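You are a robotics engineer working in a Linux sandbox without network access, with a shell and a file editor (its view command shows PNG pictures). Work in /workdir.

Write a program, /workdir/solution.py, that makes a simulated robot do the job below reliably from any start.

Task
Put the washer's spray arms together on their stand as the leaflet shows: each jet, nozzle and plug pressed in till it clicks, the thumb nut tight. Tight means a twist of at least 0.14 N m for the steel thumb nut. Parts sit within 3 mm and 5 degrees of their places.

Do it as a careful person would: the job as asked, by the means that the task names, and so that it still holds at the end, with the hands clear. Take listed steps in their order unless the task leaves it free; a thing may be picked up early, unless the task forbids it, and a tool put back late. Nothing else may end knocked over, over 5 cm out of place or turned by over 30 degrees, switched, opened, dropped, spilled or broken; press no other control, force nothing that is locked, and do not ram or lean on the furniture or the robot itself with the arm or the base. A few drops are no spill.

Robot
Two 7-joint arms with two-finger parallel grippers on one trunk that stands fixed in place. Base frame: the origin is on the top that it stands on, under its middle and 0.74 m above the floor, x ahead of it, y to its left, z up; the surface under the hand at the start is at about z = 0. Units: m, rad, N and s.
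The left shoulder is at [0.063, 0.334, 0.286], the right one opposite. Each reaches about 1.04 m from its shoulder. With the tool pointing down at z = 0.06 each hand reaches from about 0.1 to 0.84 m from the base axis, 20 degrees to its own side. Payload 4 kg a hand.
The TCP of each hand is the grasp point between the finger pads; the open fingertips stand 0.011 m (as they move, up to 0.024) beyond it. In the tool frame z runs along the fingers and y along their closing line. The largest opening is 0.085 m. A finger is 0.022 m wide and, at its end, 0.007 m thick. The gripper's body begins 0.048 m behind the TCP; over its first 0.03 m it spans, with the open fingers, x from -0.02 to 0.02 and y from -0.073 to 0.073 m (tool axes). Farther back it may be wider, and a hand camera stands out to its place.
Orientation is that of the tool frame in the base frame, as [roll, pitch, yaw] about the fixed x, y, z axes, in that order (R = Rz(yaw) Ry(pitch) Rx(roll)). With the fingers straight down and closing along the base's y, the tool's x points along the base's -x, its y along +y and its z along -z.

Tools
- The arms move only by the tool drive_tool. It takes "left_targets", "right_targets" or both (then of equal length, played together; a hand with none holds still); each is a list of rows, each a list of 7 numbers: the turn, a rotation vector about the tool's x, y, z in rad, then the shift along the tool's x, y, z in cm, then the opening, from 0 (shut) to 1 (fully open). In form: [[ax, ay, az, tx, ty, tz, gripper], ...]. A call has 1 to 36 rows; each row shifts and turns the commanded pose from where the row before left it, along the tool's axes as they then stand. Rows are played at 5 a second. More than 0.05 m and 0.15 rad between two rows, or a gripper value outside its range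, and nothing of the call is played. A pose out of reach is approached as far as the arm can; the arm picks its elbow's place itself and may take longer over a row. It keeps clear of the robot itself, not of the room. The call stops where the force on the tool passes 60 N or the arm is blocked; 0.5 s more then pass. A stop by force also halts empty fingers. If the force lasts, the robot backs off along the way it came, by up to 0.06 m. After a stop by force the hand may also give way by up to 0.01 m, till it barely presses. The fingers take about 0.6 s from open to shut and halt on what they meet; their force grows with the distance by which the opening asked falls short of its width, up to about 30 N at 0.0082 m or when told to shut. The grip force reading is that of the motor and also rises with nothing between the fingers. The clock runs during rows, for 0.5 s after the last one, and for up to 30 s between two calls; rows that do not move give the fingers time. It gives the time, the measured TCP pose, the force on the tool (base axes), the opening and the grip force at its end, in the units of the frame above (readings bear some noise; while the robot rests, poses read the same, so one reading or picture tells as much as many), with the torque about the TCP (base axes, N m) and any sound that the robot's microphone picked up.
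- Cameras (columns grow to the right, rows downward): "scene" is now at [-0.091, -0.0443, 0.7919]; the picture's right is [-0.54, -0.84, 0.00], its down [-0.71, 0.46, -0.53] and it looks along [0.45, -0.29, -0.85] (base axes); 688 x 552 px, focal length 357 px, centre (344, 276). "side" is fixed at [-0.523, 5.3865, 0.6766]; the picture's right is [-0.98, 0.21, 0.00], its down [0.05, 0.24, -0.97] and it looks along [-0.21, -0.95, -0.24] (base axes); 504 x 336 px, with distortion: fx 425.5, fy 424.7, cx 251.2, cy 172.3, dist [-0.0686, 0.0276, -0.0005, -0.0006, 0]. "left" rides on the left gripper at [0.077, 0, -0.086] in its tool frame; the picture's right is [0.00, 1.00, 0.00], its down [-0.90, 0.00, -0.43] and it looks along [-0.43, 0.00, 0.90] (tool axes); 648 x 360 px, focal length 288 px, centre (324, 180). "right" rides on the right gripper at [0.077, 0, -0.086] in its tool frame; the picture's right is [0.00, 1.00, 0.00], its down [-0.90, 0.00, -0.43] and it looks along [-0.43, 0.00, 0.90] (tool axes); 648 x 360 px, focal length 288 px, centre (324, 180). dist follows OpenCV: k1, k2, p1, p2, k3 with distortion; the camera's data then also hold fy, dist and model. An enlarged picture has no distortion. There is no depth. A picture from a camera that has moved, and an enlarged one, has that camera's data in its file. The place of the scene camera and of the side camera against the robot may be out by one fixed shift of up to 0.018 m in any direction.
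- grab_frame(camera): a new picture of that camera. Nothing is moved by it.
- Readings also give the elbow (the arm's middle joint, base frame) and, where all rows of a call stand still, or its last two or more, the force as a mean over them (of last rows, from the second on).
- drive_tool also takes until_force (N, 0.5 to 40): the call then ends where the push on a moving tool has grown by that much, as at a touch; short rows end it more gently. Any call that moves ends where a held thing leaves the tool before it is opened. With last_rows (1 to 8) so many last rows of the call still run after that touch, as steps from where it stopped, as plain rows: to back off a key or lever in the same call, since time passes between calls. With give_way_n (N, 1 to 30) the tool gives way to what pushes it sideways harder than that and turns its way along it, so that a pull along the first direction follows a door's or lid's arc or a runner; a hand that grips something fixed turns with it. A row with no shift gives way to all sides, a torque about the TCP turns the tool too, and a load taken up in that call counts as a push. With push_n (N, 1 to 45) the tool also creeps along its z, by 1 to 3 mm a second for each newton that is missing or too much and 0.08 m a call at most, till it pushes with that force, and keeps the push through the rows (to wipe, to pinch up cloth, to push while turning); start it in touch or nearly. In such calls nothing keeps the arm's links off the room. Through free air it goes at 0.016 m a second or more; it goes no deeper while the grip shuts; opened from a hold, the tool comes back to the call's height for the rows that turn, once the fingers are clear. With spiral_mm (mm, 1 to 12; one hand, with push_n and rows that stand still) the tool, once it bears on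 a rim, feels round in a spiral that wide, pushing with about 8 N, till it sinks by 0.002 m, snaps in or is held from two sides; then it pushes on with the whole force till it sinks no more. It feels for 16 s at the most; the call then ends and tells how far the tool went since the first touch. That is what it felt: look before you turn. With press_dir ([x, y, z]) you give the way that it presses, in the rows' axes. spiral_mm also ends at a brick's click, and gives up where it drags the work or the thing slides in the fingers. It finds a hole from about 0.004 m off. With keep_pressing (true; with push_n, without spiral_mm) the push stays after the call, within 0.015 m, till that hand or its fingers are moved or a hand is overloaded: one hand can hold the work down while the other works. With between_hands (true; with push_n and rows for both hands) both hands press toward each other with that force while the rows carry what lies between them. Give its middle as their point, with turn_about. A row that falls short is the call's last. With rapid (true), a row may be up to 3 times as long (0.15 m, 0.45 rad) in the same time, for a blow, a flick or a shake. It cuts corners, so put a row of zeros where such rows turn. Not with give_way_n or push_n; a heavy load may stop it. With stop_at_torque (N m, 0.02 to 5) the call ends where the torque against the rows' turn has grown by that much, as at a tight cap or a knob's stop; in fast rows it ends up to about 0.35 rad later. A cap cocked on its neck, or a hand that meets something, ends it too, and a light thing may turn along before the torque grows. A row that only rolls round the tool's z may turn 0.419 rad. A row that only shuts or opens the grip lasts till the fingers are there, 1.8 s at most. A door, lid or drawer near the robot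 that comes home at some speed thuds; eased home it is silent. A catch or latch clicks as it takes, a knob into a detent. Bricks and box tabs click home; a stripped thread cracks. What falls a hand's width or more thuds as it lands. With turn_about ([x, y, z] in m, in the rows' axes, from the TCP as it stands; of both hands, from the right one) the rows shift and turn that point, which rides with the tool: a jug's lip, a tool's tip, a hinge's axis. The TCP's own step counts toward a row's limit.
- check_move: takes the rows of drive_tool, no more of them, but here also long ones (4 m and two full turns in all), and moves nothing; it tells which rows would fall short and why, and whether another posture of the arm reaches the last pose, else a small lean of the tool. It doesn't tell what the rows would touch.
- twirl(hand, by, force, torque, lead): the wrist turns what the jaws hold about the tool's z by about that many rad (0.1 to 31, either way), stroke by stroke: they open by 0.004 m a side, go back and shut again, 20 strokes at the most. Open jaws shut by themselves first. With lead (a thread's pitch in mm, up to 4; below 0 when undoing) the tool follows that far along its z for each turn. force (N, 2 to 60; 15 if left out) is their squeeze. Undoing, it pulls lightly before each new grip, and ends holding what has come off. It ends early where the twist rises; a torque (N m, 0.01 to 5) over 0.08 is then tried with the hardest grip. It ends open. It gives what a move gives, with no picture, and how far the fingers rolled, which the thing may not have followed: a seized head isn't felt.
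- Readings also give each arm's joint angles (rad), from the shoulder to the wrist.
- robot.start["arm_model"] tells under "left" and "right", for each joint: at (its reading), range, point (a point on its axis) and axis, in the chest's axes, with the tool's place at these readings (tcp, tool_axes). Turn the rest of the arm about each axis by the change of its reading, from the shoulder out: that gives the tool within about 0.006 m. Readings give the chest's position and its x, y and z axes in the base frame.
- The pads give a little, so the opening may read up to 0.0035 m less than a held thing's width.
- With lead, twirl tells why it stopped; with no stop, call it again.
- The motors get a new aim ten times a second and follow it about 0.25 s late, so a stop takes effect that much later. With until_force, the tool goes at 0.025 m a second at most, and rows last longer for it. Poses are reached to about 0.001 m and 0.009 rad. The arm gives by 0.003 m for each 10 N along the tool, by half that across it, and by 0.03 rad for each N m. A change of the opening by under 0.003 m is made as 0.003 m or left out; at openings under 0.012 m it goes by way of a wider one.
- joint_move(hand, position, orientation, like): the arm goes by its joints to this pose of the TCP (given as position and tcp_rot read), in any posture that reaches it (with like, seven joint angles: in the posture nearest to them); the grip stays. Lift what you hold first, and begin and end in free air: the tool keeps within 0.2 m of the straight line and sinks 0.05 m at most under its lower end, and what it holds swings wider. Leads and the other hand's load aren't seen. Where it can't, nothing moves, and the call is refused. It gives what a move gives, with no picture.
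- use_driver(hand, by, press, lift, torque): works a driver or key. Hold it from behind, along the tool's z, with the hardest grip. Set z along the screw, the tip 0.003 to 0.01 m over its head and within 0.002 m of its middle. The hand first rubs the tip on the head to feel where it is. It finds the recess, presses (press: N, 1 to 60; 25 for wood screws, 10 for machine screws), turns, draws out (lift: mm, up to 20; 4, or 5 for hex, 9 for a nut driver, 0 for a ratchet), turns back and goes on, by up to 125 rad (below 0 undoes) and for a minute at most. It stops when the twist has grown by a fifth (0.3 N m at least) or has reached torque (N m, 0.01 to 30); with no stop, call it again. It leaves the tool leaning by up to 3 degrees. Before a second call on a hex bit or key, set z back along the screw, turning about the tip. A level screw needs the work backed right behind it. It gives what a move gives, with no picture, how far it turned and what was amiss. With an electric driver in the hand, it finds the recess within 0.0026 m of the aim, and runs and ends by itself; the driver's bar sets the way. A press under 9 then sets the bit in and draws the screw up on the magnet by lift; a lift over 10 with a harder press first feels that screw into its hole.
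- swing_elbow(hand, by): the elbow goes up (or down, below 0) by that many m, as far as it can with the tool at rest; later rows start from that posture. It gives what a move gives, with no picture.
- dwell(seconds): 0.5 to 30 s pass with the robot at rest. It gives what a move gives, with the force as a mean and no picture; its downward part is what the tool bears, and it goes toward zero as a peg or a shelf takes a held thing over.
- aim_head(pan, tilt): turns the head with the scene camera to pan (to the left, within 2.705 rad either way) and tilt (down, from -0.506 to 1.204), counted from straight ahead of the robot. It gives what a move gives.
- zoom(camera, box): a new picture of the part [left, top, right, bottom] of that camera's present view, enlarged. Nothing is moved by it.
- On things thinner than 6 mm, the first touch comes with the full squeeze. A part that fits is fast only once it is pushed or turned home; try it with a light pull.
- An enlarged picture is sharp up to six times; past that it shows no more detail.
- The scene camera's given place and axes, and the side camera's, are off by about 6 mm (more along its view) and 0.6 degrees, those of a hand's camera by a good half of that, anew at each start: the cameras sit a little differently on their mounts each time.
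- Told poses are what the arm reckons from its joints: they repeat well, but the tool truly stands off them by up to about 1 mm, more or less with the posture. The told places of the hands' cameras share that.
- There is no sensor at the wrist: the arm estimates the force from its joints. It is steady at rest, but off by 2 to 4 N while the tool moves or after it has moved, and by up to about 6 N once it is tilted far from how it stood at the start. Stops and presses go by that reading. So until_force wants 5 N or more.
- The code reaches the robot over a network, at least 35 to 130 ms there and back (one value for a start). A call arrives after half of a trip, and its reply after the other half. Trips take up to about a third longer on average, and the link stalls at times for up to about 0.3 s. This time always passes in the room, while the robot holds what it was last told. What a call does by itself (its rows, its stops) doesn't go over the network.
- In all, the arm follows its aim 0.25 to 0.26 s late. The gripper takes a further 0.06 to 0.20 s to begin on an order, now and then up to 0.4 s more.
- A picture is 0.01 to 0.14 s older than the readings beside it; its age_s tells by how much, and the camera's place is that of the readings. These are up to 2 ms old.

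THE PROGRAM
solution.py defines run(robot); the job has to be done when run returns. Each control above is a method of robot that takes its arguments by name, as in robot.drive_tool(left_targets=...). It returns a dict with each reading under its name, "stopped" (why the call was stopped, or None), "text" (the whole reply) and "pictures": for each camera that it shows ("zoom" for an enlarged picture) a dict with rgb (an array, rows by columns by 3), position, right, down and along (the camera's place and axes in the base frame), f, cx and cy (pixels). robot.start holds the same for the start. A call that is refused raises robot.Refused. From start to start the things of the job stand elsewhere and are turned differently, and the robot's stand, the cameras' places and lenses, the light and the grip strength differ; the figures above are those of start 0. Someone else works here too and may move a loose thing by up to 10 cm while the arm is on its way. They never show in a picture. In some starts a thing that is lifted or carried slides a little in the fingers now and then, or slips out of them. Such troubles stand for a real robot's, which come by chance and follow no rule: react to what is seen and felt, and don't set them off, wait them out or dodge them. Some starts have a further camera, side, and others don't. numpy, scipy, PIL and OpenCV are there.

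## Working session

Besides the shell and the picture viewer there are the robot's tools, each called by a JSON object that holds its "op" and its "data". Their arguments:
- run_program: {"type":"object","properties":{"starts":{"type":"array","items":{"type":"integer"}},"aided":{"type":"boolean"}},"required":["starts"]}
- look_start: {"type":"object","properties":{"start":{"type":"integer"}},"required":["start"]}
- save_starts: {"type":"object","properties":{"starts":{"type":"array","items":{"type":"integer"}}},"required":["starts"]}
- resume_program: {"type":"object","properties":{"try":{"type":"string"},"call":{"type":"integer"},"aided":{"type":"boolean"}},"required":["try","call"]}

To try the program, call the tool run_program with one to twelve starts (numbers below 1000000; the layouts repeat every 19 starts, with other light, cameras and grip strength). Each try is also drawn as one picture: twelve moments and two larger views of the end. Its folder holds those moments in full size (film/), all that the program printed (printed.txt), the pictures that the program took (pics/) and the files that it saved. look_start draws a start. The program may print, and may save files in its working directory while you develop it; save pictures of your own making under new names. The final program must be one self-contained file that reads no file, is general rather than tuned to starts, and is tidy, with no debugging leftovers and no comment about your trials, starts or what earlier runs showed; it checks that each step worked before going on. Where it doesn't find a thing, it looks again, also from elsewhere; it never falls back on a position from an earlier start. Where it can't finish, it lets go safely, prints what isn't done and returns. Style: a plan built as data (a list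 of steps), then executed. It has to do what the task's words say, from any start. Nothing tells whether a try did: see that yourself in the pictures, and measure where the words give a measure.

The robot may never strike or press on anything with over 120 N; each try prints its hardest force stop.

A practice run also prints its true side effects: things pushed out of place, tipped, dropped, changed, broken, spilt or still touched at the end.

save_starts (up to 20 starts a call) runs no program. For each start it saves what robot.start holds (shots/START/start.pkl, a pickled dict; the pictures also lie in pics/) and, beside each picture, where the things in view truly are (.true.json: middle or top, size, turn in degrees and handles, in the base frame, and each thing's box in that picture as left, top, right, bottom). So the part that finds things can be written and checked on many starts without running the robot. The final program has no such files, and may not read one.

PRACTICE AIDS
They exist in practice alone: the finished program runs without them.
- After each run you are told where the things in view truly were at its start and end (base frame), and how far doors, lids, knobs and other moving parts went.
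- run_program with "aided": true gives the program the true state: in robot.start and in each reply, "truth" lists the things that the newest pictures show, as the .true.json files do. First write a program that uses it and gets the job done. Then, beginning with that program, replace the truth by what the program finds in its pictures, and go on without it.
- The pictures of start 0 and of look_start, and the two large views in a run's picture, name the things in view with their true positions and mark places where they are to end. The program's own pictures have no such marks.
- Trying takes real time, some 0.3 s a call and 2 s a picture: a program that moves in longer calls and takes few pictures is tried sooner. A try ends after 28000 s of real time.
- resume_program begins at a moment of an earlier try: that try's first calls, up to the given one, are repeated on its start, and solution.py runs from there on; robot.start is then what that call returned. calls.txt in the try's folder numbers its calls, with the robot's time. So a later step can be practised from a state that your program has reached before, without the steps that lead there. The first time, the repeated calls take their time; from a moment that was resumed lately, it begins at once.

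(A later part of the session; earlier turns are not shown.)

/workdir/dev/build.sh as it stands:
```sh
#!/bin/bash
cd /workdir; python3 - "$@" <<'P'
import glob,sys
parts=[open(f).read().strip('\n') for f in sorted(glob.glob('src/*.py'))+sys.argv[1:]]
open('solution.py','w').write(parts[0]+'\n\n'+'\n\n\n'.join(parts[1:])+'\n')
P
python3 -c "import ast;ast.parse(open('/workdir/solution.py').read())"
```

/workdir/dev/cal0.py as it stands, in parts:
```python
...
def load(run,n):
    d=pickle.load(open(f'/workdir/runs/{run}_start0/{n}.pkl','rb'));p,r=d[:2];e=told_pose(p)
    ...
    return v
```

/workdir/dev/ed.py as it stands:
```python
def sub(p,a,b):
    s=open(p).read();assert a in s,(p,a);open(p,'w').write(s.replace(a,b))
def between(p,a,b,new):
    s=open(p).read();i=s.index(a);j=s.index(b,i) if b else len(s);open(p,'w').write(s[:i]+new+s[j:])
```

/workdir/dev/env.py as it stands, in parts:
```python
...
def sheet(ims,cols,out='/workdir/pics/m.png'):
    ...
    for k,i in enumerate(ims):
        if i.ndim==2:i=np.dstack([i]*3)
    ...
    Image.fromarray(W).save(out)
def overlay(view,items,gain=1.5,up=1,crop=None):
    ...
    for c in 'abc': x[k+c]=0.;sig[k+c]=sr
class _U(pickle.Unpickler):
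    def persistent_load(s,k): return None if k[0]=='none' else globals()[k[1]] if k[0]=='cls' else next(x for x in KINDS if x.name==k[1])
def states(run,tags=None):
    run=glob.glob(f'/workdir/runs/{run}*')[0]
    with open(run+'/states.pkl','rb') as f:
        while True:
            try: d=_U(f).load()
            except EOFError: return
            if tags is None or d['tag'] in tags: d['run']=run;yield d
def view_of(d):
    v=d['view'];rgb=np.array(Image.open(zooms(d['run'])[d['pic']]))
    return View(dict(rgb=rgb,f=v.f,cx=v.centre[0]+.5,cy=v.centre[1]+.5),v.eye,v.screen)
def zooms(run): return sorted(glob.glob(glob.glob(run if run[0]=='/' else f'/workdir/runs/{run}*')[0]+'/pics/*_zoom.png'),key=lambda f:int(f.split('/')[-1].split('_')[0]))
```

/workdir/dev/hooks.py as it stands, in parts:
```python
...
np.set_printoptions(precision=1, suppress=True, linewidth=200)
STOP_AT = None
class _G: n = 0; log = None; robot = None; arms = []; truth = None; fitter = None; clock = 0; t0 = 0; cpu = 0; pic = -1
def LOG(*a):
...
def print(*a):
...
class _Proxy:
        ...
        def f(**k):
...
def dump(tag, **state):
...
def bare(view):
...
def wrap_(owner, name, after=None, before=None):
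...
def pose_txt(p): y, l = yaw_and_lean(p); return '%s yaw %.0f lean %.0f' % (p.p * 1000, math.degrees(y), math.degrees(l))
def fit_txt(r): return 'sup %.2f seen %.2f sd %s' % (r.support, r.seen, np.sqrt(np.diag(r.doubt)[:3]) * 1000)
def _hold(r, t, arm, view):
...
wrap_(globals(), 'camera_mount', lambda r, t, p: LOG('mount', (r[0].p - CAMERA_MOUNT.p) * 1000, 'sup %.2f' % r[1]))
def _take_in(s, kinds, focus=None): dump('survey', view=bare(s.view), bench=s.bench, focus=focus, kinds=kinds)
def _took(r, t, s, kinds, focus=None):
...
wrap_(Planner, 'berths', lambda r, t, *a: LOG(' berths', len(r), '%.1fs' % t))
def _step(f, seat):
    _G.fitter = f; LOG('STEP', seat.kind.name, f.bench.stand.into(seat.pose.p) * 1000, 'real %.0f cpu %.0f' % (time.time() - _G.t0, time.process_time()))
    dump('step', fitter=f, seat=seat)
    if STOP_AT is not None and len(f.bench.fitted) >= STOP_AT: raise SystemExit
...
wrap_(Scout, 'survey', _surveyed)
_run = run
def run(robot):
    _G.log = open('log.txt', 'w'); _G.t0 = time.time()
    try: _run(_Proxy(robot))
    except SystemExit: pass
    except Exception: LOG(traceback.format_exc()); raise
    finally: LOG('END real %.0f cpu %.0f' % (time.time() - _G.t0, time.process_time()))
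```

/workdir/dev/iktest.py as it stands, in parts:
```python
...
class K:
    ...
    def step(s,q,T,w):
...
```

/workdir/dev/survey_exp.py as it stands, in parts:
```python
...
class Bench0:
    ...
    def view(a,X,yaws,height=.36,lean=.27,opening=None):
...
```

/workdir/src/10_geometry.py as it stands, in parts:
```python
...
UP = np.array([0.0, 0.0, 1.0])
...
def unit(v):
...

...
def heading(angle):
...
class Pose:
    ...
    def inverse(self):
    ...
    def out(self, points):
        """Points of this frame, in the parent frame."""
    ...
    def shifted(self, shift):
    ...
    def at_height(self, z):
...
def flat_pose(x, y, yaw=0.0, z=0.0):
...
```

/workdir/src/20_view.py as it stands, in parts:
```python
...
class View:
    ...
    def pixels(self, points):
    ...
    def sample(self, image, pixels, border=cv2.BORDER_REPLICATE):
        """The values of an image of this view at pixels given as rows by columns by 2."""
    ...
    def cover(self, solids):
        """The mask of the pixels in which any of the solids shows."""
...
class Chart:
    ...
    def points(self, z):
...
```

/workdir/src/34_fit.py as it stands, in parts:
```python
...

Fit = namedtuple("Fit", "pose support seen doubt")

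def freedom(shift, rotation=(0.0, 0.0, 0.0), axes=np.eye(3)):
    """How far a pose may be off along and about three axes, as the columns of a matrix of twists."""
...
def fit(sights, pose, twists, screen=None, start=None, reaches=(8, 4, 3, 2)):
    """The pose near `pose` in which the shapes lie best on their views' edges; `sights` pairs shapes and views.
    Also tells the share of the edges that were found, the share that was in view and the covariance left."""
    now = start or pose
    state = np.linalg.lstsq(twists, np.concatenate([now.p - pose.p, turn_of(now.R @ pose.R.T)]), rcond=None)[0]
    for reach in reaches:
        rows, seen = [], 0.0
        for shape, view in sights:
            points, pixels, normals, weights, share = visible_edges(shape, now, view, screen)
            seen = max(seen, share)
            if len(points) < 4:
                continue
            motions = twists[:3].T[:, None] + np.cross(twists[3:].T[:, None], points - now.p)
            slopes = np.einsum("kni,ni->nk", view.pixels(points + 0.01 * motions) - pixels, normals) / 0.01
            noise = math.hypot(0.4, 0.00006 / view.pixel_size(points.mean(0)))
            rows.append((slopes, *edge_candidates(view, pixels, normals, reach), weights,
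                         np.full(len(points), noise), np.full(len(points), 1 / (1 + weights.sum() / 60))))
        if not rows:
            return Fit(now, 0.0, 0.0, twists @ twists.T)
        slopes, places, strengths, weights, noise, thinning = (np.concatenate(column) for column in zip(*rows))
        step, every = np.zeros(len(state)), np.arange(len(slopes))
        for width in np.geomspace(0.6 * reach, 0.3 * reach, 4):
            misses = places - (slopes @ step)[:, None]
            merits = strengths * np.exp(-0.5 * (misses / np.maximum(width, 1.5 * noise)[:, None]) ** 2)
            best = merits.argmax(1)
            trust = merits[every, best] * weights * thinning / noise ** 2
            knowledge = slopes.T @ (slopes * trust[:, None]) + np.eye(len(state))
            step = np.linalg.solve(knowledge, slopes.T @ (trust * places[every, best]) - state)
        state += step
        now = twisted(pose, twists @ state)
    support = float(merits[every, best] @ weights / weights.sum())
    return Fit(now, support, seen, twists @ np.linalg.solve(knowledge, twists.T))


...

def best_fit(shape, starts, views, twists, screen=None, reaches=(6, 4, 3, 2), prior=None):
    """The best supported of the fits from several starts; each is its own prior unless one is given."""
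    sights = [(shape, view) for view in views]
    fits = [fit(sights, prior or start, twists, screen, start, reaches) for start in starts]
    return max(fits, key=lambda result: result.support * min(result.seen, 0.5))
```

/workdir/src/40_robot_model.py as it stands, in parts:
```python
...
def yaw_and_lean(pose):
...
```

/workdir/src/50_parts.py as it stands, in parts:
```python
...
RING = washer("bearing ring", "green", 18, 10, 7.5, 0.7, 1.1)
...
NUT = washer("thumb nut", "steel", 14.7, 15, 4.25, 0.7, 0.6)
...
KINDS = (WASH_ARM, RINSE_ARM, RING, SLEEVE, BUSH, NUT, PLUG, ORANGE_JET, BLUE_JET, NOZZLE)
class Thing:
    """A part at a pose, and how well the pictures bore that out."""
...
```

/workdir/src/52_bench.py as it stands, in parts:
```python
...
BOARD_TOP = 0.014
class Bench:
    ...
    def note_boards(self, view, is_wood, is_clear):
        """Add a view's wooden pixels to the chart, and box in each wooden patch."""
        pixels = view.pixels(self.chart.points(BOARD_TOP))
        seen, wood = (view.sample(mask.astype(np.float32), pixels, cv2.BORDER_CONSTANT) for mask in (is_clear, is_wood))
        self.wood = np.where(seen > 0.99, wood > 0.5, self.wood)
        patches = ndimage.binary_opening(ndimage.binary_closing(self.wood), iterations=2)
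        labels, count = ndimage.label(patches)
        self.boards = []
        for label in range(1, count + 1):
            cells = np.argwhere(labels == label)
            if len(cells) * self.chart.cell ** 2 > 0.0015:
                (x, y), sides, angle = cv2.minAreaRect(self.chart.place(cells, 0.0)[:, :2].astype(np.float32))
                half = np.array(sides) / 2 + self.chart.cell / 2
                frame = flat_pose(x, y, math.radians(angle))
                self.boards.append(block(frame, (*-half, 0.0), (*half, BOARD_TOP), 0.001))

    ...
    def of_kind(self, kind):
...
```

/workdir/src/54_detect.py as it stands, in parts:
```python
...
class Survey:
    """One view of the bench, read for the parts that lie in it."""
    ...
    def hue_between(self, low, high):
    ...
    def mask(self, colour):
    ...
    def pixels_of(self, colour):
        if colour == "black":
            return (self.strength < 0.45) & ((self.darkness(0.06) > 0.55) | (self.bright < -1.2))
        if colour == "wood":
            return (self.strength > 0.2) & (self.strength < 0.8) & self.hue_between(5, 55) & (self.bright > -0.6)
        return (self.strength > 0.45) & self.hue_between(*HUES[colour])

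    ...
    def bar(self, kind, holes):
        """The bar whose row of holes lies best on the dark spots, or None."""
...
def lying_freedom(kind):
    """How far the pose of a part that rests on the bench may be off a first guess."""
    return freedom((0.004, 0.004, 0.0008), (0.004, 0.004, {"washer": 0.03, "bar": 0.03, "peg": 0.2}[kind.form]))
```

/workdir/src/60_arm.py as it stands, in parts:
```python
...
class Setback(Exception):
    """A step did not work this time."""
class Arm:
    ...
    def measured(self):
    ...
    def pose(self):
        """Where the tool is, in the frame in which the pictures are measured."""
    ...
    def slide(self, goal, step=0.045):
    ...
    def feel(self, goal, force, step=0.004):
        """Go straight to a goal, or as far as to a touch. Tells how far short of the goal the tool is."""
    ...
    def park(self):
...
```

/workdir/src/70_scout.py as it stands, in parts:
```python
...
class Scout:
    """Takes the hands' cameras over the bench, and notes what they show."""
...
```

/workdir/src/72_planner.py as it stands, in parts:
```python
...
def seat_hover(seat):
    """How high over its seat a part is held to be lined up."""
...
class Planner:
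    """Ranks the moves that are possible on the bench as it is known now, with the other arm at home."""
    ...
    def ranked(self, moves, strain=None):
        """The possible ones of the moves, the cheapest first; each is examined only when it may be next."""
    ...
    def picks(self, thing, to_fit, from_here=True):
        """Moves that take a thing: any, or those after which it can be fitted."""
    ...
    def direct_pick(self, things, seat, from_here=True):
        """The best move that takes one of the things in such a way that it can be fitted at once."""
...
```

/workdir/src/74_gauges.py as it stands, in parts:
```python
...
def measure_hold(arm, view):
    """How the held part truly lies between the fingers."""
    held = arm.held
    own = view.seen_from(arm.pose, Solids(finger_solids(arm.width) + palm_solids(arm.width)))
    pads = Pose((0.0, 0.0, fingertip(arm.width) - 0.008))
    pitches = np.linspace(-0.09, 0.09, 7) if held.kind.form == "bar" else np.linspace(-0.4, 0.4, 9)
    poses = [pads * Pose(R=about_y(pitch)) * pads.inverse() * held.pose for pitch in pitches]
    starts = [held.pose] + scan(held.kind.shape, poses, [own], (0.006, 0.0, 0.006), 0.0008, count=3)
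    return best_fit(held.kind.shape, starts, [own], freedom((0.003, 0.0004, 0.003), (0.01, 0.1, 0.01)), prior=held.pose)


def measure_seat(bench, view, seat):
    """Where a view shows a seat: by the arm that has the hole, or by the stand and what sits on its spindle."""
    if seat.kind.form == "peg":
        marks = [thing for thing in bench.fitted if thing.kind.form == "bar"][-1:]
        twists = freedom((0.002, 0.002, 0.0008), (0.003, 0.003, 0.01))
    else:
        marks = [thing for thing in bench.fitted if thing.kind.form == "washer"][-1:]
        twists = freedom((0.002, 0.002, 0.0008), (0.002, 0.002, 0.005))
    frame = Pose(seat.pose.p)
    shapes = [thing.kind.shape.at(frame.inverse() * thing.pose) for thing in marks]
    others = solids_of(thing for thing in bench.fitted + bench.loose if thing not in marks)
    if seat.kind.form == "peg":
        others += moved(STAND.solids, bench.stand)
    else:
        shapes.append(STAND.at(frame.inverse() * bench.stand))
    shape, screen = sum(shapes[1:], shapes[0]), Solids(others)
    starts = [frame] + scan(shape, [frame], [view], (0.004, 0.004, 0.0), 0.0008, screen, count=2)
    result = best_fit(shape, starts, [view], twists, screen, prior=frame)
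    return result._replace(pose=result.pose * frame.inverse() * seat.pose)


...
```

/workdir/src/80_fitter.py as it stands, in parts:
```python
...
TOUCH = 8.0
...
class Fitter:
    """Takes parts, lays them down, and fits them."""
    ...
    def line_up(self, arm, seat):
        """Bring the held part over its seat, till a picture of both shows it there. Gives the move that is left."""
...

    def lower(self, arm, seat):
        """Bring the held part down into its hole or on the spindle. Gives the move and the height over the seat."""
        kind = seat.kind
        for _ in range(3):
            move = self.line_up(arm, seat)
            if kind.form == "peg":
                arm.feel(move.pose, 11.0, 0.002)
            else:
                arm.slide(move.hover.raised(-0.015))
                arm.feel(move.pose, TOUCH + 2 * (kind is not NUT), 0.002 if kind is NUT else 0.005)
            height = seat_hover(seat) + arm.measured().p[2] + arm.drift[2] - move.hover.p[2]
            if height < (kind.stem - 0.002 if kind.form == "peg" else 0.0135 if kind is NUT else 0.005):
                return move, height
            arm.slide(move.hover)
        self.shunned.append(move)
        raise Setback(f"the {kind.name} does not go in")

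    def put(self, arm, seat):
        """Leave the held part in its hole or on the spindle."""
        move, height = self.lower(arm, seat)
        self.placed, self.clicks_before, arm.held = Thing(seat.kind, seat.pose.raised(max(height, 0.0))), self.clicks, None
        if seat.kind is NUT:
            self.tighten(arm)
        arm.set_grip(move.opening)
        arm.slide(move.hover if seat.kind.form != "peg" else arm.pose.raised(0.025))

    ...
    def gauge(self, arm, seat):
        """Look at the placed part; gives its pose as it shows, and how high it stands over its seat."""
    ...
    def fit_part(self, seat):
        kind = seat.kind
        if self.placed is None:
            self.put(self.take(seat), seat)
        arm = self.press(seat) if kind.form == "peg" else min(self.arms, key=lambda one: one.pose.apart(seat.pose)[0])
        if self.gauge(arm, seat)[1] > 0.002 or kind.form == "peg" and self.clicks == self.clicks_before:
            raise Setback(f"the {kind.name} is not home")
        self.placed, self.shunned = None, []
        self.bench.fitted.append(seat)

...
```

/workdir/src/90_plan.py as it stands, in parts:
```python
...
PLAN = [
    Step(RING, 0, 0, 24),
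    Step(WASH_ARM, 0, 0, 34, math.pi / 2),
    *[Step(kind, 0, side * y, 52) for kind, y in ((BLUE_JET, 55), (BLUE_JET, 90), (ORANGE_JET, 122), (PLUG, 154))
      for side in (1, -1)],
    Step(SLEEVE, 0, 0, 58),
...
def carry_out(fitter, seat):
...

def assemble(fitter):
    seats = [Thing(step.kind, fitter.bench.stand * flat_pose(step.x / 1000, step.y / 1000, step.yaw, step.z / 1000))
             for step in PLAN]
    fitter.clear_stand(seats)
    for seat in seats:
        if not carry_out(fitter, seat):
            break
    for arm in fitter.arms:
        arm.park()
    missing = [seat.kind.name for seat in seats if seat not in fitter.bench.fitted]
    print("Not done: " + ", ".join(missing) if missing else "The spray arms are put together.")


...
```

```bash
cd /workdir; cut -c1-220 runs/021*/log.txt | grep -v "survey pic.*\[\]$" | sed -n '/found/,$p' | head -150
```

```text
#55 161s found [('arm', ['0.79']), ('arm', ['0.82']), ('ring', ['0.80']), ('sleeve', ['0.52']), ('bush', ['0.77']), ('nut', ['0.69']), ('plug', ['0.73', '0.76']), ('jet', ['0.71', '0.80']), ('jet', ['0.83', '0.75', '0.80
#55 161s !! counts [1, 1, 1, 1, 1, 1, 2, 2, 4, 4] 2
#55 161s  berths 97 5.1s
#58 175s  travel right True [ 356.8 -374.5   68.3] yaw 73 lean -17 0.3s
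#60 175s   survey pic 32 1.1s loose 18 boards 2 ['m0.86 [ 1.  -0.2  0.6] true [-1.1 -0.6  0.7] tilt 90 yaw -18.0']
#64 182s  feel short 0.7 F [-0.4  0.5  2.2] w 37.6
#66 184s  gripped blue jet None cost 1.89 w 24.9
#68 190s  travel right True [ 422.6 -694.    58.6] yaw -30 lean 0 0.6s
#70 192s  feel short 0.4 F [-2.3 -0.1 -1.4] w 24.9
#72 194s  laid down [  50.  -240.     8.4]
#72 194s  berths 91 6.1s
#75 210s  travel right True [ 364.9 -628.6   62.7] yaw -67 lean -17 0.2s
#77 210s   survey pic 33 1.7s loose 18 boards 2 ['m0.84 [ 1.1 -0.9  0.8] true [-1.2  0.5 -0.3] tilt 90 yaw -66.0']
#81 218s  feel short 0.7 F [-1.1 -0.7  1.2] w 26.0
#83 220s  gripped red nozzle None cost 0.24 w 14.1
#85 227s  travel right True [ 468.4 -644.    57.6] yaw 60 lean -17 0.4s
#87 229s  feel short 0.4 F [-0.4 -0.1  2.4] w 14.1
#89 231s  laid down [  90.  -200.     6.9]
#89 231s  berths 98 6.9s
#93 249s  travel right True [ 418.1 -412.9   68.7] yaw 100 lean -32 1.0s
#95 249s   survey pic 34 1.2s loose 18 boards 2 ['m0.80 [0.9 0.5 0.4] true [-0.6 -1.2  0. ] tilt 90 yaw 101.0']
#99 256s  feel short 0.4 F [-1.8  0.9  0.5] w 26.4
#101 258s  gripped red nozzle None cost 0.77 w 14.1
#104 264s  travel right True [ 389.1 -642.8   57.9] yaw 60 lean -32 0.3s
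#106 266s  feel short 0.3 F [-2.4  1.7  1.1] w 14.1
#108 268s  laid down [  10.  -200.     6.9]
#108 268s STEP bearing ring [ 0.  0. 24.] real 363 cpu 100
#111 276s  travel right True [367.2  15.   61.3] yaw 90 lean -39 0.3s
#113 276s   survey pic 35 0.9s loose 18 boards 2 ['m0.78 [ 0.9  0.8 -0.8] true [-1.1  0.3  0.9] tilt 0 yaw -168.0']
#115 280s  travel right True [368.1  44.1  61.3] yaw 90 lean -39 0.0s
#117 280s   survey pic 36 1.3s loose 18 boards 2 ['m0.80 [ 0.1 -0.1  0.2] true [-1.2  0.3  0.7] tilt 0 yaw -168.0']
#117 280s  berths 26 11.9s
#117 280s !! there is no way to take the bearing ring
#117 280s  berths 26 14.8s
#117 280s !! there is no way to take the bearing ring
#117 280s  berths 26 15.2s
#117 280s !! there is no way to take the bearing ring
#117 280s  berths 26 14.4s
#117 280s !! there is no way to take the bearing ring
#117 280s  berths 26 12.5s
#117 280s !! there is no way to take the bearing ring
#119 319s  travel right True [ 137.7 -609.5  390. ] yaw -74 lean 0 0.2s
#119 319s !! Not done: bearing ring, wash arm, blue jet, blue jet, blue jet, blue jet, orange jet, orange jet, black end plug, black end plug, spacer sleeve, rinse arm, red nozzle, red nozzle, red nozzle, red nozzle, bra
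#119 319s END real 503 cpu 191
```

```bash
cd /workdir; cat > /tmp/t.py <<'P'
exec(open('/workdir/dev/env.py').read())
d=list(states('021',['step']))[-1];f=d['fitter'];seat=d['seat']
for k,s in enumerate(list(states('021',['survey']))[-2:]):
  b=s['bench']
  for a in f.arms: a.bench=b
  P=Planner(b,f.arms,[]);r=b.of_kind(RING)[0];print(r.pose.p,r.axis)
  m=P.direct_pick([r],seat);print(m and m.cost,{(k[0].side,k[1]):v and round(v,2) for k,v in P.seat_costs.items()})
  print([(m.arm.side,np.degrees(yaw_and_lean(m.pose)).round(),round(m.cost,2)) for m in itertools.islice(P.ranked(P.picks(r,False)),4)])
  print([(s.pose.p,s.half) for s in b.boards])
P
python3 /tmp/t.py
```

```text
[ 0.367  0.008 -0.   ] [-0.002  0.001  1.   ]
1.0215851595108303 {('right', (0.0,)): None, ('right', (-0.25,)): None, ('left', (0.0,)): None, ('right', (0.25,)): None, ('right', (-0.5,)): np.float64(0.61), ('right', (0.5,)): np.float64(0.62), ('right', (-0.68,)): 0.0, ('left', (0.25,)): None, ('left', (-0.25,)): None}
[('right', array([ 60., -14.]), np.float64(0.52)), ('right', array([ 45., -14.]), np.float64(0.55)), ('right', array([ 75., -14.]), np.float64(0.55)), ('right', array([ 90., -14.]), np.float64(0.61))]
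[(array([ 0.329, -0.079,  0.007]), array([0.1  , 0.049, 0.007])), (array([ 0.29 , -0.805,  0.007]), array([0.05 , 0.05 , 0.007]))]
[ 0.368  0.009 -0.001] [ 0.001 -0.001  1.   ]
1.466722979380526 {('right', (0.0,)): None, ('right', (-0.25,)): None, ('left', (0.0,)): None, ('right', (0.25,)): None, ('right', (-0.5,)): np.float64(0.5), ('right', (0.5,)): np.float64(0.5), ('right', (-0.68,)): 0.0, ('left', (0.25,)): None, ('left', (-0.25,)): None, ('right', (0.65,)): np.float64(0.28), ('right', (0.8,)): np.float64(0.47), ('left', (0.5,)): np.float64(0.72), ('left', (-0.5,)): np.float64(1.09), ('right', (1.0,)): None, ('left', (0.65,)): np.float64(0.28), ('left', (-0.68,)): np.float64(0.08)}
[('right', array([ 90., -39.]), np.float64(1.47)), ('right', array([ 90., -39.]), np.float64(1.52)), ('right', array([-90.,  46.]), np.float64(1.85)), ('right', array([-90.,  37.]), np.float64(1.87))]
[(array([ 0.329, -0.065,  0.007]), array([0.1  , 0.063, 0.007])), (array([ 0.29 , -0.805,  0.007]), array([0.05 , 0.05 , 0.007]))]
```

```bash
cd /workdir; cat > /tmp/t.py <<'P'
exec(open('/workdir/dev/env.py').read())
ims=[]
for d in list(states('021',['survey']))[-2:]:
  v=view_of(d);s=Survey(v,d['bench']);ims+=[v.rgb*1.3,s.mask('wood')*s.is_clear*200.+v.cover(d['bench'].boards)*55];print(s.table_share,v.rgb.shape)
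sheet([cv2.resize(i.astype(np.float32),(486,270)) for i in ims],2)
P
python3 /tmp/t.py
```

```text
0.7905992798353909 (360, 648, 3)
0.6432184499314129 (360, 648, 3)
```

View /workdir/pics/m.png

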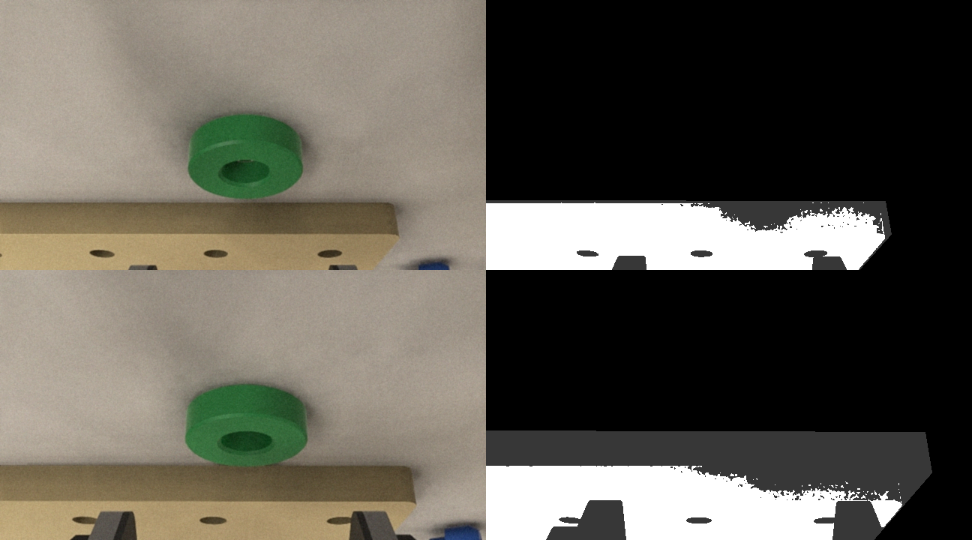

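```bash
cd /workdir; python3 - <<'P'
exec(open('dev/ed.py').read())
between('src/52_bench.py',"        pixels = view.pixels(self.chart.points(BOARD_TOP))","        patches =",'''        points = np.concatenate([self.chart.points(0.002), self.chart.points(BOARD_TOP)])
        seen, wood = (np.minimum(*np.split(view.sample(np.float32(mask), view.pixels(points), cv2.BORDER_CONSTANT), 2))
                      for mask in (is_clear, is_wood))
        is_steep = unit(view.eye.p - self.chart.points(0.0))[..., 2] > 0.65
        self.wood = np.where(is_steep & (seen > 0.99), wood > 0.3, self.wood)
''')
sub('src/54_detect.py',"self.hue_between(5, 55) & (self.bright > -0.6)","self.hue_between(5, 55) & (self.bright > -0.95)")
P
cat > /tmp/t.py <<'P'
exec(open('/workdir/dev/env.py').read())
for run in('021','019_start8'):
  b=None
  for d in states(run,['survey']):
    if b is None: b=d['bench']
    v=view_of(d);s=Survey(v,d['bench'])
    if s.table_share>.3: b.note_boards(v,s.mask('wood'),s.is_clear)
  print([(s.pose.p,s.half) for s in b.boards])
P
python3 /tmp/t.py; grep -o '"[a-z ]*board[^}]*' shots/0/pics/*scene.true.json | head -3; python3 -c "
import json,glob
n=set()
for f in glob.glob('/workdir/shots/*/pics/*.true.json'):
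    T=json.load(open(f));T=T if isinstance(T,list) else T.get('things',T)
    n|={t['name'] for t in T}
print(n)"
```

```text
[(array([ 0.326, -0.08 ,  0.007]), array([0.098, 0.048, 0.007])), (array([ 0.289, -0.805,  0.007]), array([0.048, 0.05 , 0.007]))]
[(array([-0.005,  0.403,  0.007]), array([0.017, 0.059, 0.007])), (array([ 0.289, -0.356,  0.007]), array([0.049, 0.05 , 0.007])), (array([0.348, 0.369, 0.007]), array([0.048, 0.081, 0.007])), (array([ 0.319, -0.023,  0.007]), array([0.033, 0.037, 0.007])), (array([ 0.682, -0.356,  0.007]), array([0.047, 0.052, 0.007]))]
{'spacer sleeve', 'blue wash jet', 'steel thumb nut', 'black end plug', 'nozzle board', 'orange wash jet', 'red rinse nozzle', 'brass bush', 'wide wash arm', 'leaflet', 'narrow rinse arm', 'bearing ring'}
```

```bash
cd /workdir; cat > /tmp/t.py <<'P'
exec(open('/workdir/dev/env.py').read())
b=None;ims=[]
for d in states('019_start8',['survey']):
    if b is None: b=d['bench']
    v=view_of(d);s=Survey(v,d['bench']);n=len(b.boards)
    if s.table_share>.3: b.note_boards(v,s.mask('wood'),s.is_clear)
    if len(b.boards)>n:
        im=v.rgb*1.3;m=s.mask('wood')&s.is_clear;im2=im.copy();im2[m]=(255,0,255);ims+=[im,im2];print(d['pic'],s.table_share,[x.pose.p[:2] for x in b.boards])
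sheet([cv2.resize(i.astype(np.float32),(324,180)) for i in ims],4)
print([(s.pose.p,s.half) for s in d['bench'].boards])
P
python3 /tmp/t.py
```

```text
5 0.8088648834019204 [array([ 0.319, -0.013])]
5 0.8435999657064472 [array([ 0.256, -0.018]), array([0.321, 0.37 ]), array([ 0.357, -0.029])]
9 0.9597179355281207 [array([ 0.256, -0.018]), array([0.283, 0.37 ]), array([ 0.319, -0.023]), array([ 0.665, -0.356])]
9 0.5483667695473251 [array([ 0.256, -0.018]), array([0.283, 0.37 ]), array([ 0.289, -0.356]), array([ 0.319, -0.023]), array([ 0.665, -0.356])]
13 0.7458333333333333 [array([-0.005,  0.403]), array([0.348, 0.369]), array([ 0.312, -0.354]), array([ 0.319, -0.023]), array([ 0.665, -0.356])]
[(array([0.328, 0.369, 0.007]), array([0.1  , 0.048, 0.007])), (array([ 0.288, -0.353,  0.007]), array([0.051, 0.053, 0.007]))]
```

View /workdir/pics/m.png

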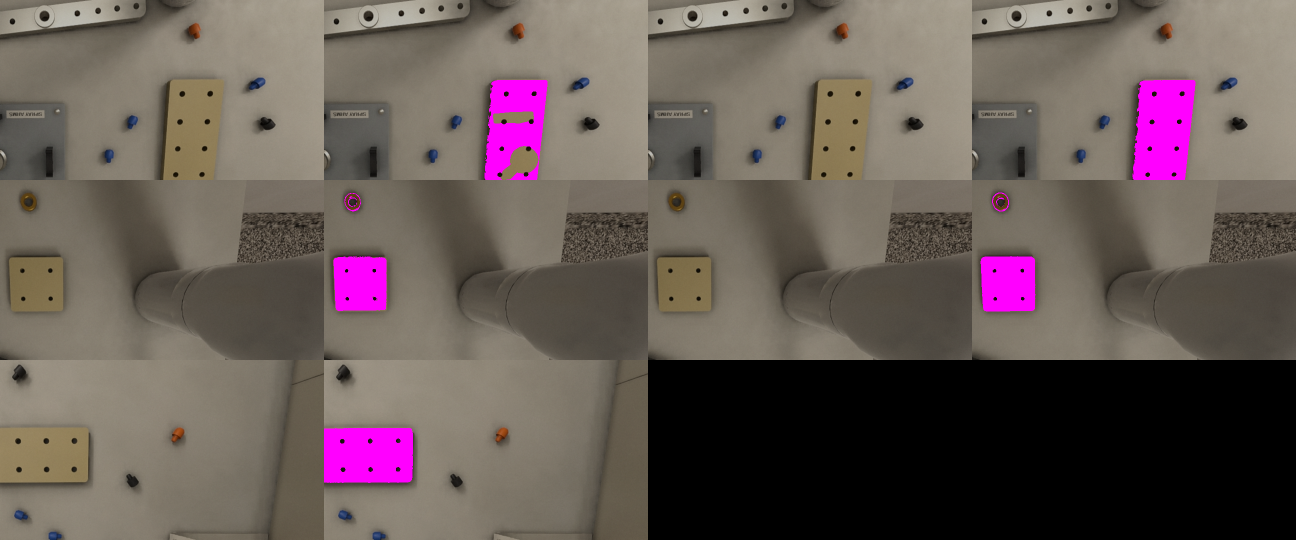

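```bash
cd /workdir; sed -n '106,112p' runs/021*/calls.txt | cut -c1-150; python3 - <<'P'
exec(open('dev/ed.py').read())
p='dev/hooks.py'
sub(p,"def _take_in(s, kinds, focus=None): dump('survey', view=bare(s.view),","wrap_(Arm, 'look', lambda r, t, *a: setattr(r, 'pic', _G.pic))\ndef _take_in(s, kinds, focus=None): dump('survey', view=bare(s.view),")
sub(p,"STOP_AT = None\n","STOP_AT = RESUME = None\n")
sub(p,"    try: _run(_Proxy(robot))\n","    try: _resume(_Proxy(robot)) if RESUME else _run(_Proxy(robot))\n")
sub(p,"_run = run\n",'''class _U(pickle.Unpickler):
    def persistent_load(s, k): return None if k[0] == 'none' else globals()[k[1]] if k[0] == 'cls' else next(x for x in KINDS if x.name == k[1])
def _resume(robot):
    import glob
    with open(glob.glob('/workdir/runs/%s*' % RESUME[0])[0] + '/states.pkl', 'rb') as f:
        while True:
            d = _U(f).load()
            if d['tag'] in ('step', 'surveyed') and d['n'] == RESUME[1]: break
    _G.n = d['n']; old = d.get('fitter'); scout = old.scout if old else d['scout']
    for a in scout.arms: a.robot = robot
    scout = Scout(scout.bench, scout.arms); f = Fitter(scout.bench, scout.arms, scout)
    if not old: return assemble(f)
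    seats = seats_on(f.bench.stand)
    for seat in seats[len(f.bench.fitted):]:
        if not carry_out(f, seat): break
    for a in f.arms: a.park()
_run = run
''')
sub('dev/env.py',"zooms(d['run'])[d['pic']]","zooms(d['run'])[getattr(v,'pic',d['pic'])]")
p='src/90_plan.py'
between(p,"def assemble","    fitter.clear_stand",'''def seats_on(stand):
    return [Thing(step.kind, stand * flat_pose(step.x / 1000, step.y / 1000, step.yaw, step.z / 1000)) for step in PLAN]


def assemble(fitter):
    seats = seats_on(fitter.bench.stand)
''')
P
printf "STOP_AT = 4\nRESUME=('021',108)\n" > dev/stop.py; dev/build.sh dev/hooks.py dev/stop.py
```

```text
106 266.2 s drive_tool
107 267.2 s drive_tool
108 268.0 s drive_tool
109 272.6 s joint_move
110 275.3 s joint_move
111 276.3 s drive_tool
112 276.4 s check_move
```

{"op": "resume_program", "data": {"try": "021_start0", "call": 108, "aided": true}}

```text
start 0: the program ran to its end; ended at 428 s after 109 calls; force stops 0; side effects: none; picture: runs/022_start0/film.png
truly, at the start (base frame, m): bearing ring middle [0.367, 0.009, 0.005], turned -168.0 degrees; wide wash arm middle [0.34, -0.239, 0.012], turned 12.0 degrees; spacer sleeve middle [0.504, -0.488, 0.011], turned 62.0 degrees; narrow rinse arm middle [0.13, -0.498, 0.008], turned 141.0 degrees; brass bush middle [0.397, -0.88, 0.004], turned -20.0 degrees; steel thumb nut middle [0.605, -0.815, 0.008], turned 159.0 degrees; red rinse nozzle middle [0.3, -0.622, 0.007], turned -102.0 degrees; red rinse nozzle middle [0.419, -0.417, 0.013], turned 101.0 degrees; red rinse nozzle middle [0.364, -0.627, 0.007], turned -66.0 degrees; red rinse nozzle middle [0.202, -0.824, 0.007], turned 100.0 degrees; blue wash jet middle [0.469, -0.112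, 0.009], turned -151.0 degrees; blue wash jet middle [0.355, -0.381, 0.015], turned -18.0 degrees; blue wash jet middle [0.511, 0.023, 0.009], turned -102.0 degrees; blue wash jet middle [0.517, -0.112, 0.009], turned -55.0 degrees; orange wash jet middle [0.158, -0.127, 0.009], turned -36.0 degrees; orange wash jet middle [0.202, -0.346, 0.009], turned 114.0 degrees
truly, at the end (base frame, m): bearing ring middle [0.374, -0.45, 0.029], turned 178.0 degrees; wide wash arm middle [0.374, -0.45, 0.046], turned -90.0 degrees; spacer sleeve middle [0.504, -0.488, 0.011], turned 62.0 degrees; narrow rinse arm middle [0.13, -0.498, 0.008], turned 141.0 degrees; red rinse nozzle middle [0.3, -0.622, 0.007], turned -102.0 degrees; red rinse nozzle middle [0.382, -0.644, 0.007], turned 151.0 degrees; red rinse nozzle middle [0.202, -0.824, 0.007], turned 100.0 degrees; blue wash jet middle [0.469, -0.112, 0.009], turned -151.0 degrees; blue wash jet middle [0.375, -0.395, 0.054], turned -49.0 degrees; blue wash jet middle [0.511, 0.023, 0.009], turned -102.0 degrees; blue wash jet middle [0.374, -0.505, 0.054], turned -62.0 degrees; orange wash jet middle [0.158, -0.127, 0.009], turned -36.0 degrees; orange wash jet middle [0.202, -0.346, 0.009], turned 114.0 degrees; black end plug middle [0.575, -0.102, 0.009], turned 74.0 degrees; black end plug middle [0.583, -0.233, 0.009], turned -23.0 degrees; leaflet middle [0.641, -0.496, 0.133], turned -90.0 degrees
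#179 the blue jet is not home
```

```bash
cd /workdir; cut -c1-220 runs/022*/log.txt | grep -v "survey pic.*\[\]$" | head -150
```

```text
#108 0s STEP bearing ring [ 0.  0. 24.] real 0 cpu 1
#111 276s  travel right True [367.2  15.   61.3] yaw 90 lean -39 0.3s
#113 276s   survey pic 0 0.8s loose 18 boards 2 ['m0.77 [ 0.8  0.7 -0.7] true [-1.   0.5  0.8] tilt 0 yaw -168.0']
#117 282s  feel short 0.2 F [-1.4  0.3 -0.7] w 48.4
#119 285s  gripped bearing ring (-0.68,) cost 0.68 w 35.2
#121 290s  travel right True [ 377.  -442.8  164.6] yaw 75 lean -39 0.2s
#123 290s   hold pic 1 sup 0.84 seen 0.94 sd [0.1 0.  0.2] moved [ 0.6 -0.1  0.4] [-0.  -0.2  0. ] true [-1.6 -0.2  0.1] tilt 0 yaw 177.0
#123 290s   seat pic 1 sup 0.69 seen 0.21 sd [0.1 0.1 0.1] shift [ 0.4  0.3 -0.1] yaw 0.02
#127 297s  feel short 0.8 F [-1.2 -3.7  1.2] w 35.2
#130 299s   seat pic 2 sup 0.83 seen 0.14 sd [0.  0.1 0.2] shift [ 0.6 -0.3 -0.3] yaw -0.19
#130 299s   seated pic 2 sup 0.80 seen 0.85 sd [0.1 0.1 0.2] height -0.0 tilt 0.2 true [-1.2  0.7  0. ] tilt 0 yaw 178.0
#130 299s STEP wash arm [ 0.  0. 34.] real 46 cpu 5
#132 304s  travel right True [ 356.3 -234.8  117.5] yaw 12 lean -23 0.2s
#134 304s   survey pic 3 4.8s loose 17 boards 2 ['m0.66 [ 1.2 -0.5  0.3] true [-1.2 -0.3 -0.3] tilt 0 yaw 12.0']
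#138 316s  feel short 0.6 F [-1.7  0.9  0.9] w 48.0
#140 319s  gripped wash arm (0.01, -0.4) cost 0.93 w 36.1
#142 324s  travel right True [ 375.2 -466.4  164.7] yaw -90 lean -23 0.4s
#144 324s   hold pic 4 sup 0.59 seen 0.73 sd [0.1 0.1 0.2] moved [0.8 0.2 0.7] [-0.2 -0.1  0.1] true [-1.7  0.5  0.6] tilt 0 yaw -90.0
#144 324s   seat pic 4 sup 0.44 seen 0.33 sd [0.1 0.1 0.2] shift [ 0.5  0.6 -1.1] yaw -0.21
#148 330s  feel short 0.9 F [-1.1 -0.2 -2.4] w 36.1
#151 332s   seat pic 5 sup 0.51 seen 0.48 sd [0.1 0.1 0.1] shift [ 0.1  0.  -1. ] yaw -0.04
#151 332s   seated pic 5 sup 0.70 seen 0.58 sd [0.2 0.2 0.3] height 1.1 tilt 0.4 true [-1.2  0.7  0. ] tilt 0 yaw -90.0
#151 332s STEP blue jet [ 0. 55. 52.] real 98 cpu 12
#155 342s  travel right True [ 432.3 -677.3   59.9] yaw -120 lean 52 0.2s
#157 342s   survey pic 6 0.9s loose 16 boards 2 ['m0.78 [-2.3  2.4 -1.8] true [-1.3 -0.3  2.4] tilt 90 yaw 150.0']
#160 347s  feel short 0.9 F [-1.3  1.2  0.3] w 28.8
#162 349s  gripped blue jet (0.9,) cost 0.00 w 16.7
#164 361s  travel right True [ 392.9 -399.5   91.9] yaw -15 lean -38 0.7s
#166 361s   hold pic 7 sup 0.66 seen 0.91 sd [0.1 0.  0.2] moved [ 0.6 -0.  -0.7] [-0.  -0.6  0. ] true [-2.   0.7 -0.2] tilt 0 yaw -50.0
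#166 361s   seat pic 7 sup 0.81 seen 0.16 sd [0.3 0.1 0.1] shift [ 2.1 -0.2  0. ] yaw -0.22
#169 364s  feel short 2.0 F [ 0.  -0.3  5.6] w 16.7
#173 371s  travel right True [ 375.2 -394.7  124. ] yaw -15 lean 0 0.1s
#175 371s   seat pic 8 sup 0.61 seen 0.11 sd [0.1 0.  0.2] shift [ 0.3  0.1 -0.4] yaw 0.11
#175 371s   seated pic 8 sup 0.87 seen 0.85 sd [0.1 0.  0.2] height 10.7 tilt 4.2 true [-0.2 -0.3  9.5] tilt 4 yaw -49.0
#177 375s >> drive_tool {} ['heard: snap']
#179 376s   seat pic 9 sup 0.63 seen 0.12 sd [0.1 0.  0.2] shift [-0.9 -0.5 -2.1] yaw 0.09
#179 376s   seated pic 9 sup 0.88 seen 1.00 sd [0.1 0.  0.2] height 2.5 tilt 1.3 true [-0.2 -0.3 -0.5] tilt 1 yaw -49.0
#179 376s !! the blue jet is not home
#182 377s   seat pic 10 sup 0.64 seen 0.11 sd [0.1 0.1 0.2] shift [-0.6 -0.6 -1.8] yaw 0.07
#182 377s   seated pic 10 sup 0.87 seen 1.00 sd [0.1 0.  0.2] height 2.2 tilt 1.2 true [-0.2 -0.3 -0.5] tilt 1 yaw -49.0
#186 381s   seat pic 11 sup 0.58 seen 0.12 sd [0.1 0.1 0.2] shift [-0.3  0.6 -1.6] yaw 0.09
#186 381s   seated pic 11 sup 0.78 seen 0.56 sd [0.2 0.1 0.3] height 1.6 tilt 0.3 true [-0.2 -0.3 -0.5] tilt 0 yaw -49.0
#186 381s STEP blue jet [ -0. -55.  52.] real 171 cpu 16
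#190 393s  travel right True [506.1 -95.7  59.9] yaw -55 lean 52 0.3s
#192 393s   survey pic 12 1.4s loose 15 boards 2 ['m0.79 [ 1.3 -0.1 -1.7] true [-1.5 -0.3  2.8] tilt 90 yaw -55.0']
#195 398s  feel short 0.8 F [-0.3  0.7  2.1] w 28.8
#197 400s  gripped blue jet (0.9,) cost 0.00 w 16.7
#201 412s  travel right True [ 384.5 -520.9   91.9] yaw -60 lean -38 1.1s
#203 412s   hold pic 13 sup 0.68 seen 0.89 sd [0.1 0.  0.2] moved [ 0.2  0.1 -1.1] [-0.3 -0.3  0.2] true [-1.3  0.2  0.3] tilt 0 yaw -62.0
#203 412s   seat pic 13 sup 0.65 seen 0.27 sd [0.2 0.3 0.1] shift [ 0.4 -0.9 -0.6] yaw -0.11
#206 416s  feel short 1.5 F [-2.1  0.7  4.7] w 16.7
#211 423s  travel right True [ 375.2 -504.7  124.1] yaw -60 lean 0 0.2s
#213 423s   seat pic 14 sup 0.83 seen 0.08 sd [0.1 0.2 0.2] shift [-0.3 -0.7 -1.2] yaw -0.10
#213 423s   seated pic 14 sup 0.86 seen 0.86 sd [0.1 0.1 0.2] height 11.1 tilt 0.5 true [-1.2 -0.3  9.5] tilt 1 yaw -62.0
#215 427s >> drive_tool {} ['heard: snap']
#217 428s   seat pic 15 sup 0.86 seen 0.08 sd [0.1 0.3 0.2] shift [-0.2 -0.6 -1.2] yaw -0.16
#217 428s   seated pic 15 sup 0.88 seen 1.00 sd [0.1 0.1 0.2] height 1.4 tilt 0.9 true [-1.2 -0.3 -0.5] tilt 0 yaw -62.0
#217 428s STEP blue jet [ 0. 90. 52.] real 241 cpu 20
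#217 428s END real 241 cpu 20
```

```bash
cd /workdir; cat > /tmp/t.py <<'P'
exec(open('/workdir/dev/env.py').read())
ims=[]
for d in states('022',['seat']):
  if d['pic'] in(7,8,9,13):
    v=view_of(d);seat=d['seat'];bar=d['bench'].fitted[1];r=d['result']
    ims.append(overlay(v,[(bar.kind.shape,r.pose*seat.pose.inverse()*bar.pose)],1.3))
sheet(ims,2)
P
python3 /tmp/t.py
```

```text
(no output)
```

View /workdir/pics/m.png

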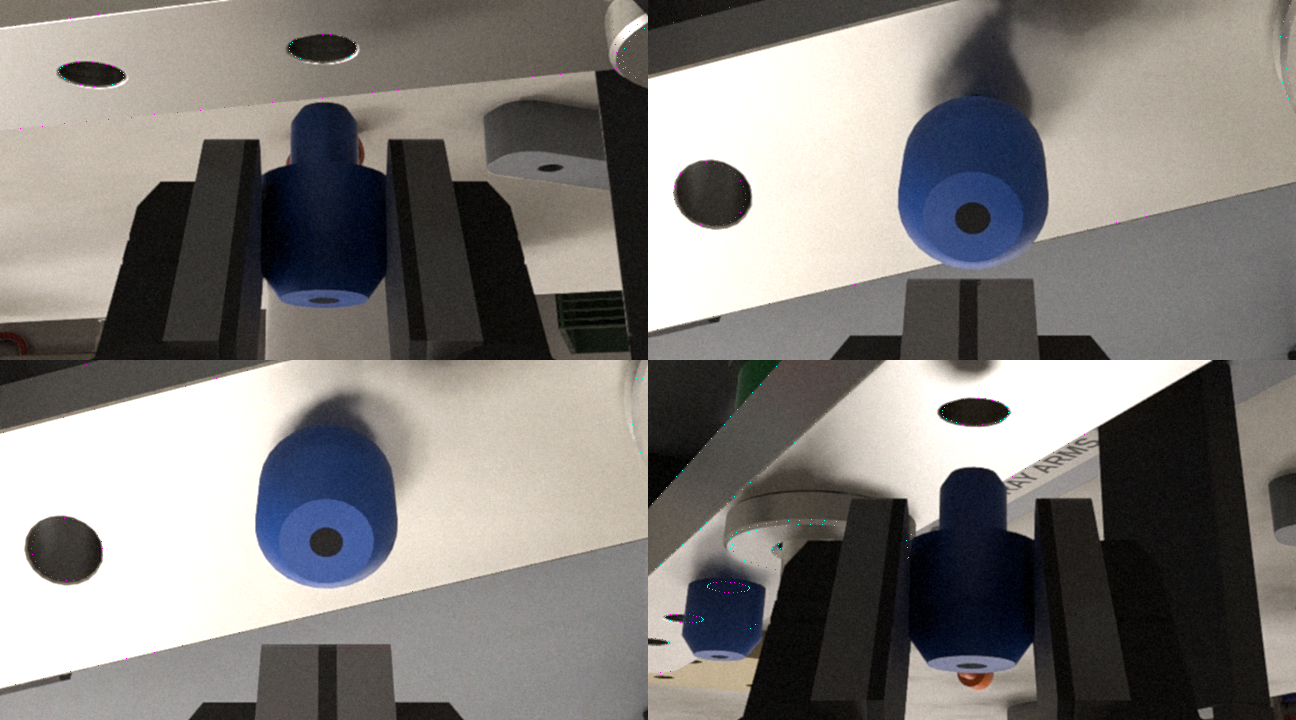

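```bash
cd /workdir; python3 - <<'P'
exec(open('dev/ed.py').read())
p='src/34_fit.py'
between(p,"def best_fit",None,'''def best_fit(shape, starts, views, twists, screen=None, reaches=(6, 4, 3, 2), prior=None):
    """The best supported of the fits from several starts; each is its own prior unless one is given.
    How large a shape looks tells little of its distance, so a shift along the line of sight is fitted and left out."""
    sights, fits = [(shape, view) for view in views], []
    for start in starts:
        blur = np.concatenate([SIZE_DOUBT * (start.p - views[0].eye.p), np.zeros(3)])
        result = fit(sights, prior or start, np.column_stack([twists, blur]), screen, start, reaches)
        fits.append(result._replace(pose=result.pose.shifted(-blur[:3] * result.state[-1])))
    return max(fits, key=lambda result: result.support * min(result.seen, 0.5))
''')
sub(p,'Fit = namedtuple("Fit", "pose support seen doubt")','SIZE_DOUBT = 0.007\n\nFit = namedtuple("Fit", "pose support seen state")')
sub(p,"Fit(now, 0.0, 0.0, twists @ twists.T)","Fit(now, 0.0, 0.0, state)")
sub(p,"Fit(now, support, seen, twists @ np.linalg.solve(knowledge, twists.T))","Fit(now, support, seen, state)")
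sub(p,"the share that was in view and the covariance left.","the share that was in view and how much of each twist it took.")
sub('src/54_detect.py',"freedom((0.004, 0.004, 0.0008)","freedom((0.004, 0.004, 0.0006)")
p='src/74_gauges.py'
sub(p,"twists = freedom((0.002, 0.002, 0.0008), (0.003, 0.003, 0.01))","twists = freedom((0.001, 0.001, 0.0007), (0.003, 0.003, 0.01))")
sub(p,"twists = freedom((0.002, 0.002, 0.0008), (0.002, 0.002, 0.005))","twists = freedom((0.0015, 0.0015, 0.0007), (0.002, 0.002, 0.005))")
sub(p,"freedom((0.003, 0.0004, 0.003), (0.01, 0.1, 0.01))","freedom((0.0012, 0.0004, 0.0012), (0.01, 0.1, 0.01))")
sub('dev/hooks.py',"'sup %.2f seen %.2f sd %s' % (r.support, r.seen, np.sqrt(np.diag(r.doubt)[:3]) * 1000)","'sup %.2f seen %.2f size %.1f' % (r.support, r.seen, r.state[-1] * .7)")
p='src/80_fitter.py'
between(p,"    def lower(","    def put(",'''    def lower(self, arm, seat):
        """Bring the held part down into its hole or on the spindle. Gives the move and the height over the seat."""
        kind = seat.kind
        for offset in (0.0, 0.0016, -0.0016):
            move = self.line_up(arm, seat)
            aside = offset * heading(yaw_and_lean(move.pose)[0])
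            if kind.form == "peg":
                arm.slide(move.hover.shifted(aside - 0.005 * UP))
                arm.feel(move.pose.shifted(aside - 0.003 * UP), 10.0, 0.0015)
            else:
                arm.slide(move.hover.shifted(aside - 0.015 * UP))
                arm.feel(move.pose.shifted(aside * (kind is NUT)), TOUCH, 0.002 if kind is NUT else 0.005)
            height = seat_hover(seat) + arm.measured().p[2] + arm.drift[2] - move.hover.p[2]
            if height < (kind.stem - 0.0018 if kind.form == "peg" else 0.0135 if kind is NUT else 0.005):
                return move, height
            arm.slide(arm.pose.at_height(move.hover.p[2]))
        self.shunned.append(move)
        raise Setback(f"the {kind.name} does not go in")

''')
sub(p,'''        if self.gauge(arm, seat)[1] > 0.002 or kind.form == "peg" and self.clicks == self.clicks_before:''','''        if self.gauge(arm, seat)[1] > 0.0035 or kind.form == "peg" and self.clicks == self.clicks_before:''')
sub('dev/hooks.py',"def _step(f, seat):","wrap_(Fitter, 'lower', lambda r, t, f, a, s: LOG(' lowered height %.1f' % (1000 * r[1])))\ndef _step(f, seat):")
P
printf "STOP_AT = None\nRESUME=('022',217)\n" > dev/stop.py; dev/build.sh dev/hooks.py dev/stop.py; tail -2 runs/022*/calls.txt
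```

```text
216 427.7 s drive_tool
217 427.9 s zoom
```

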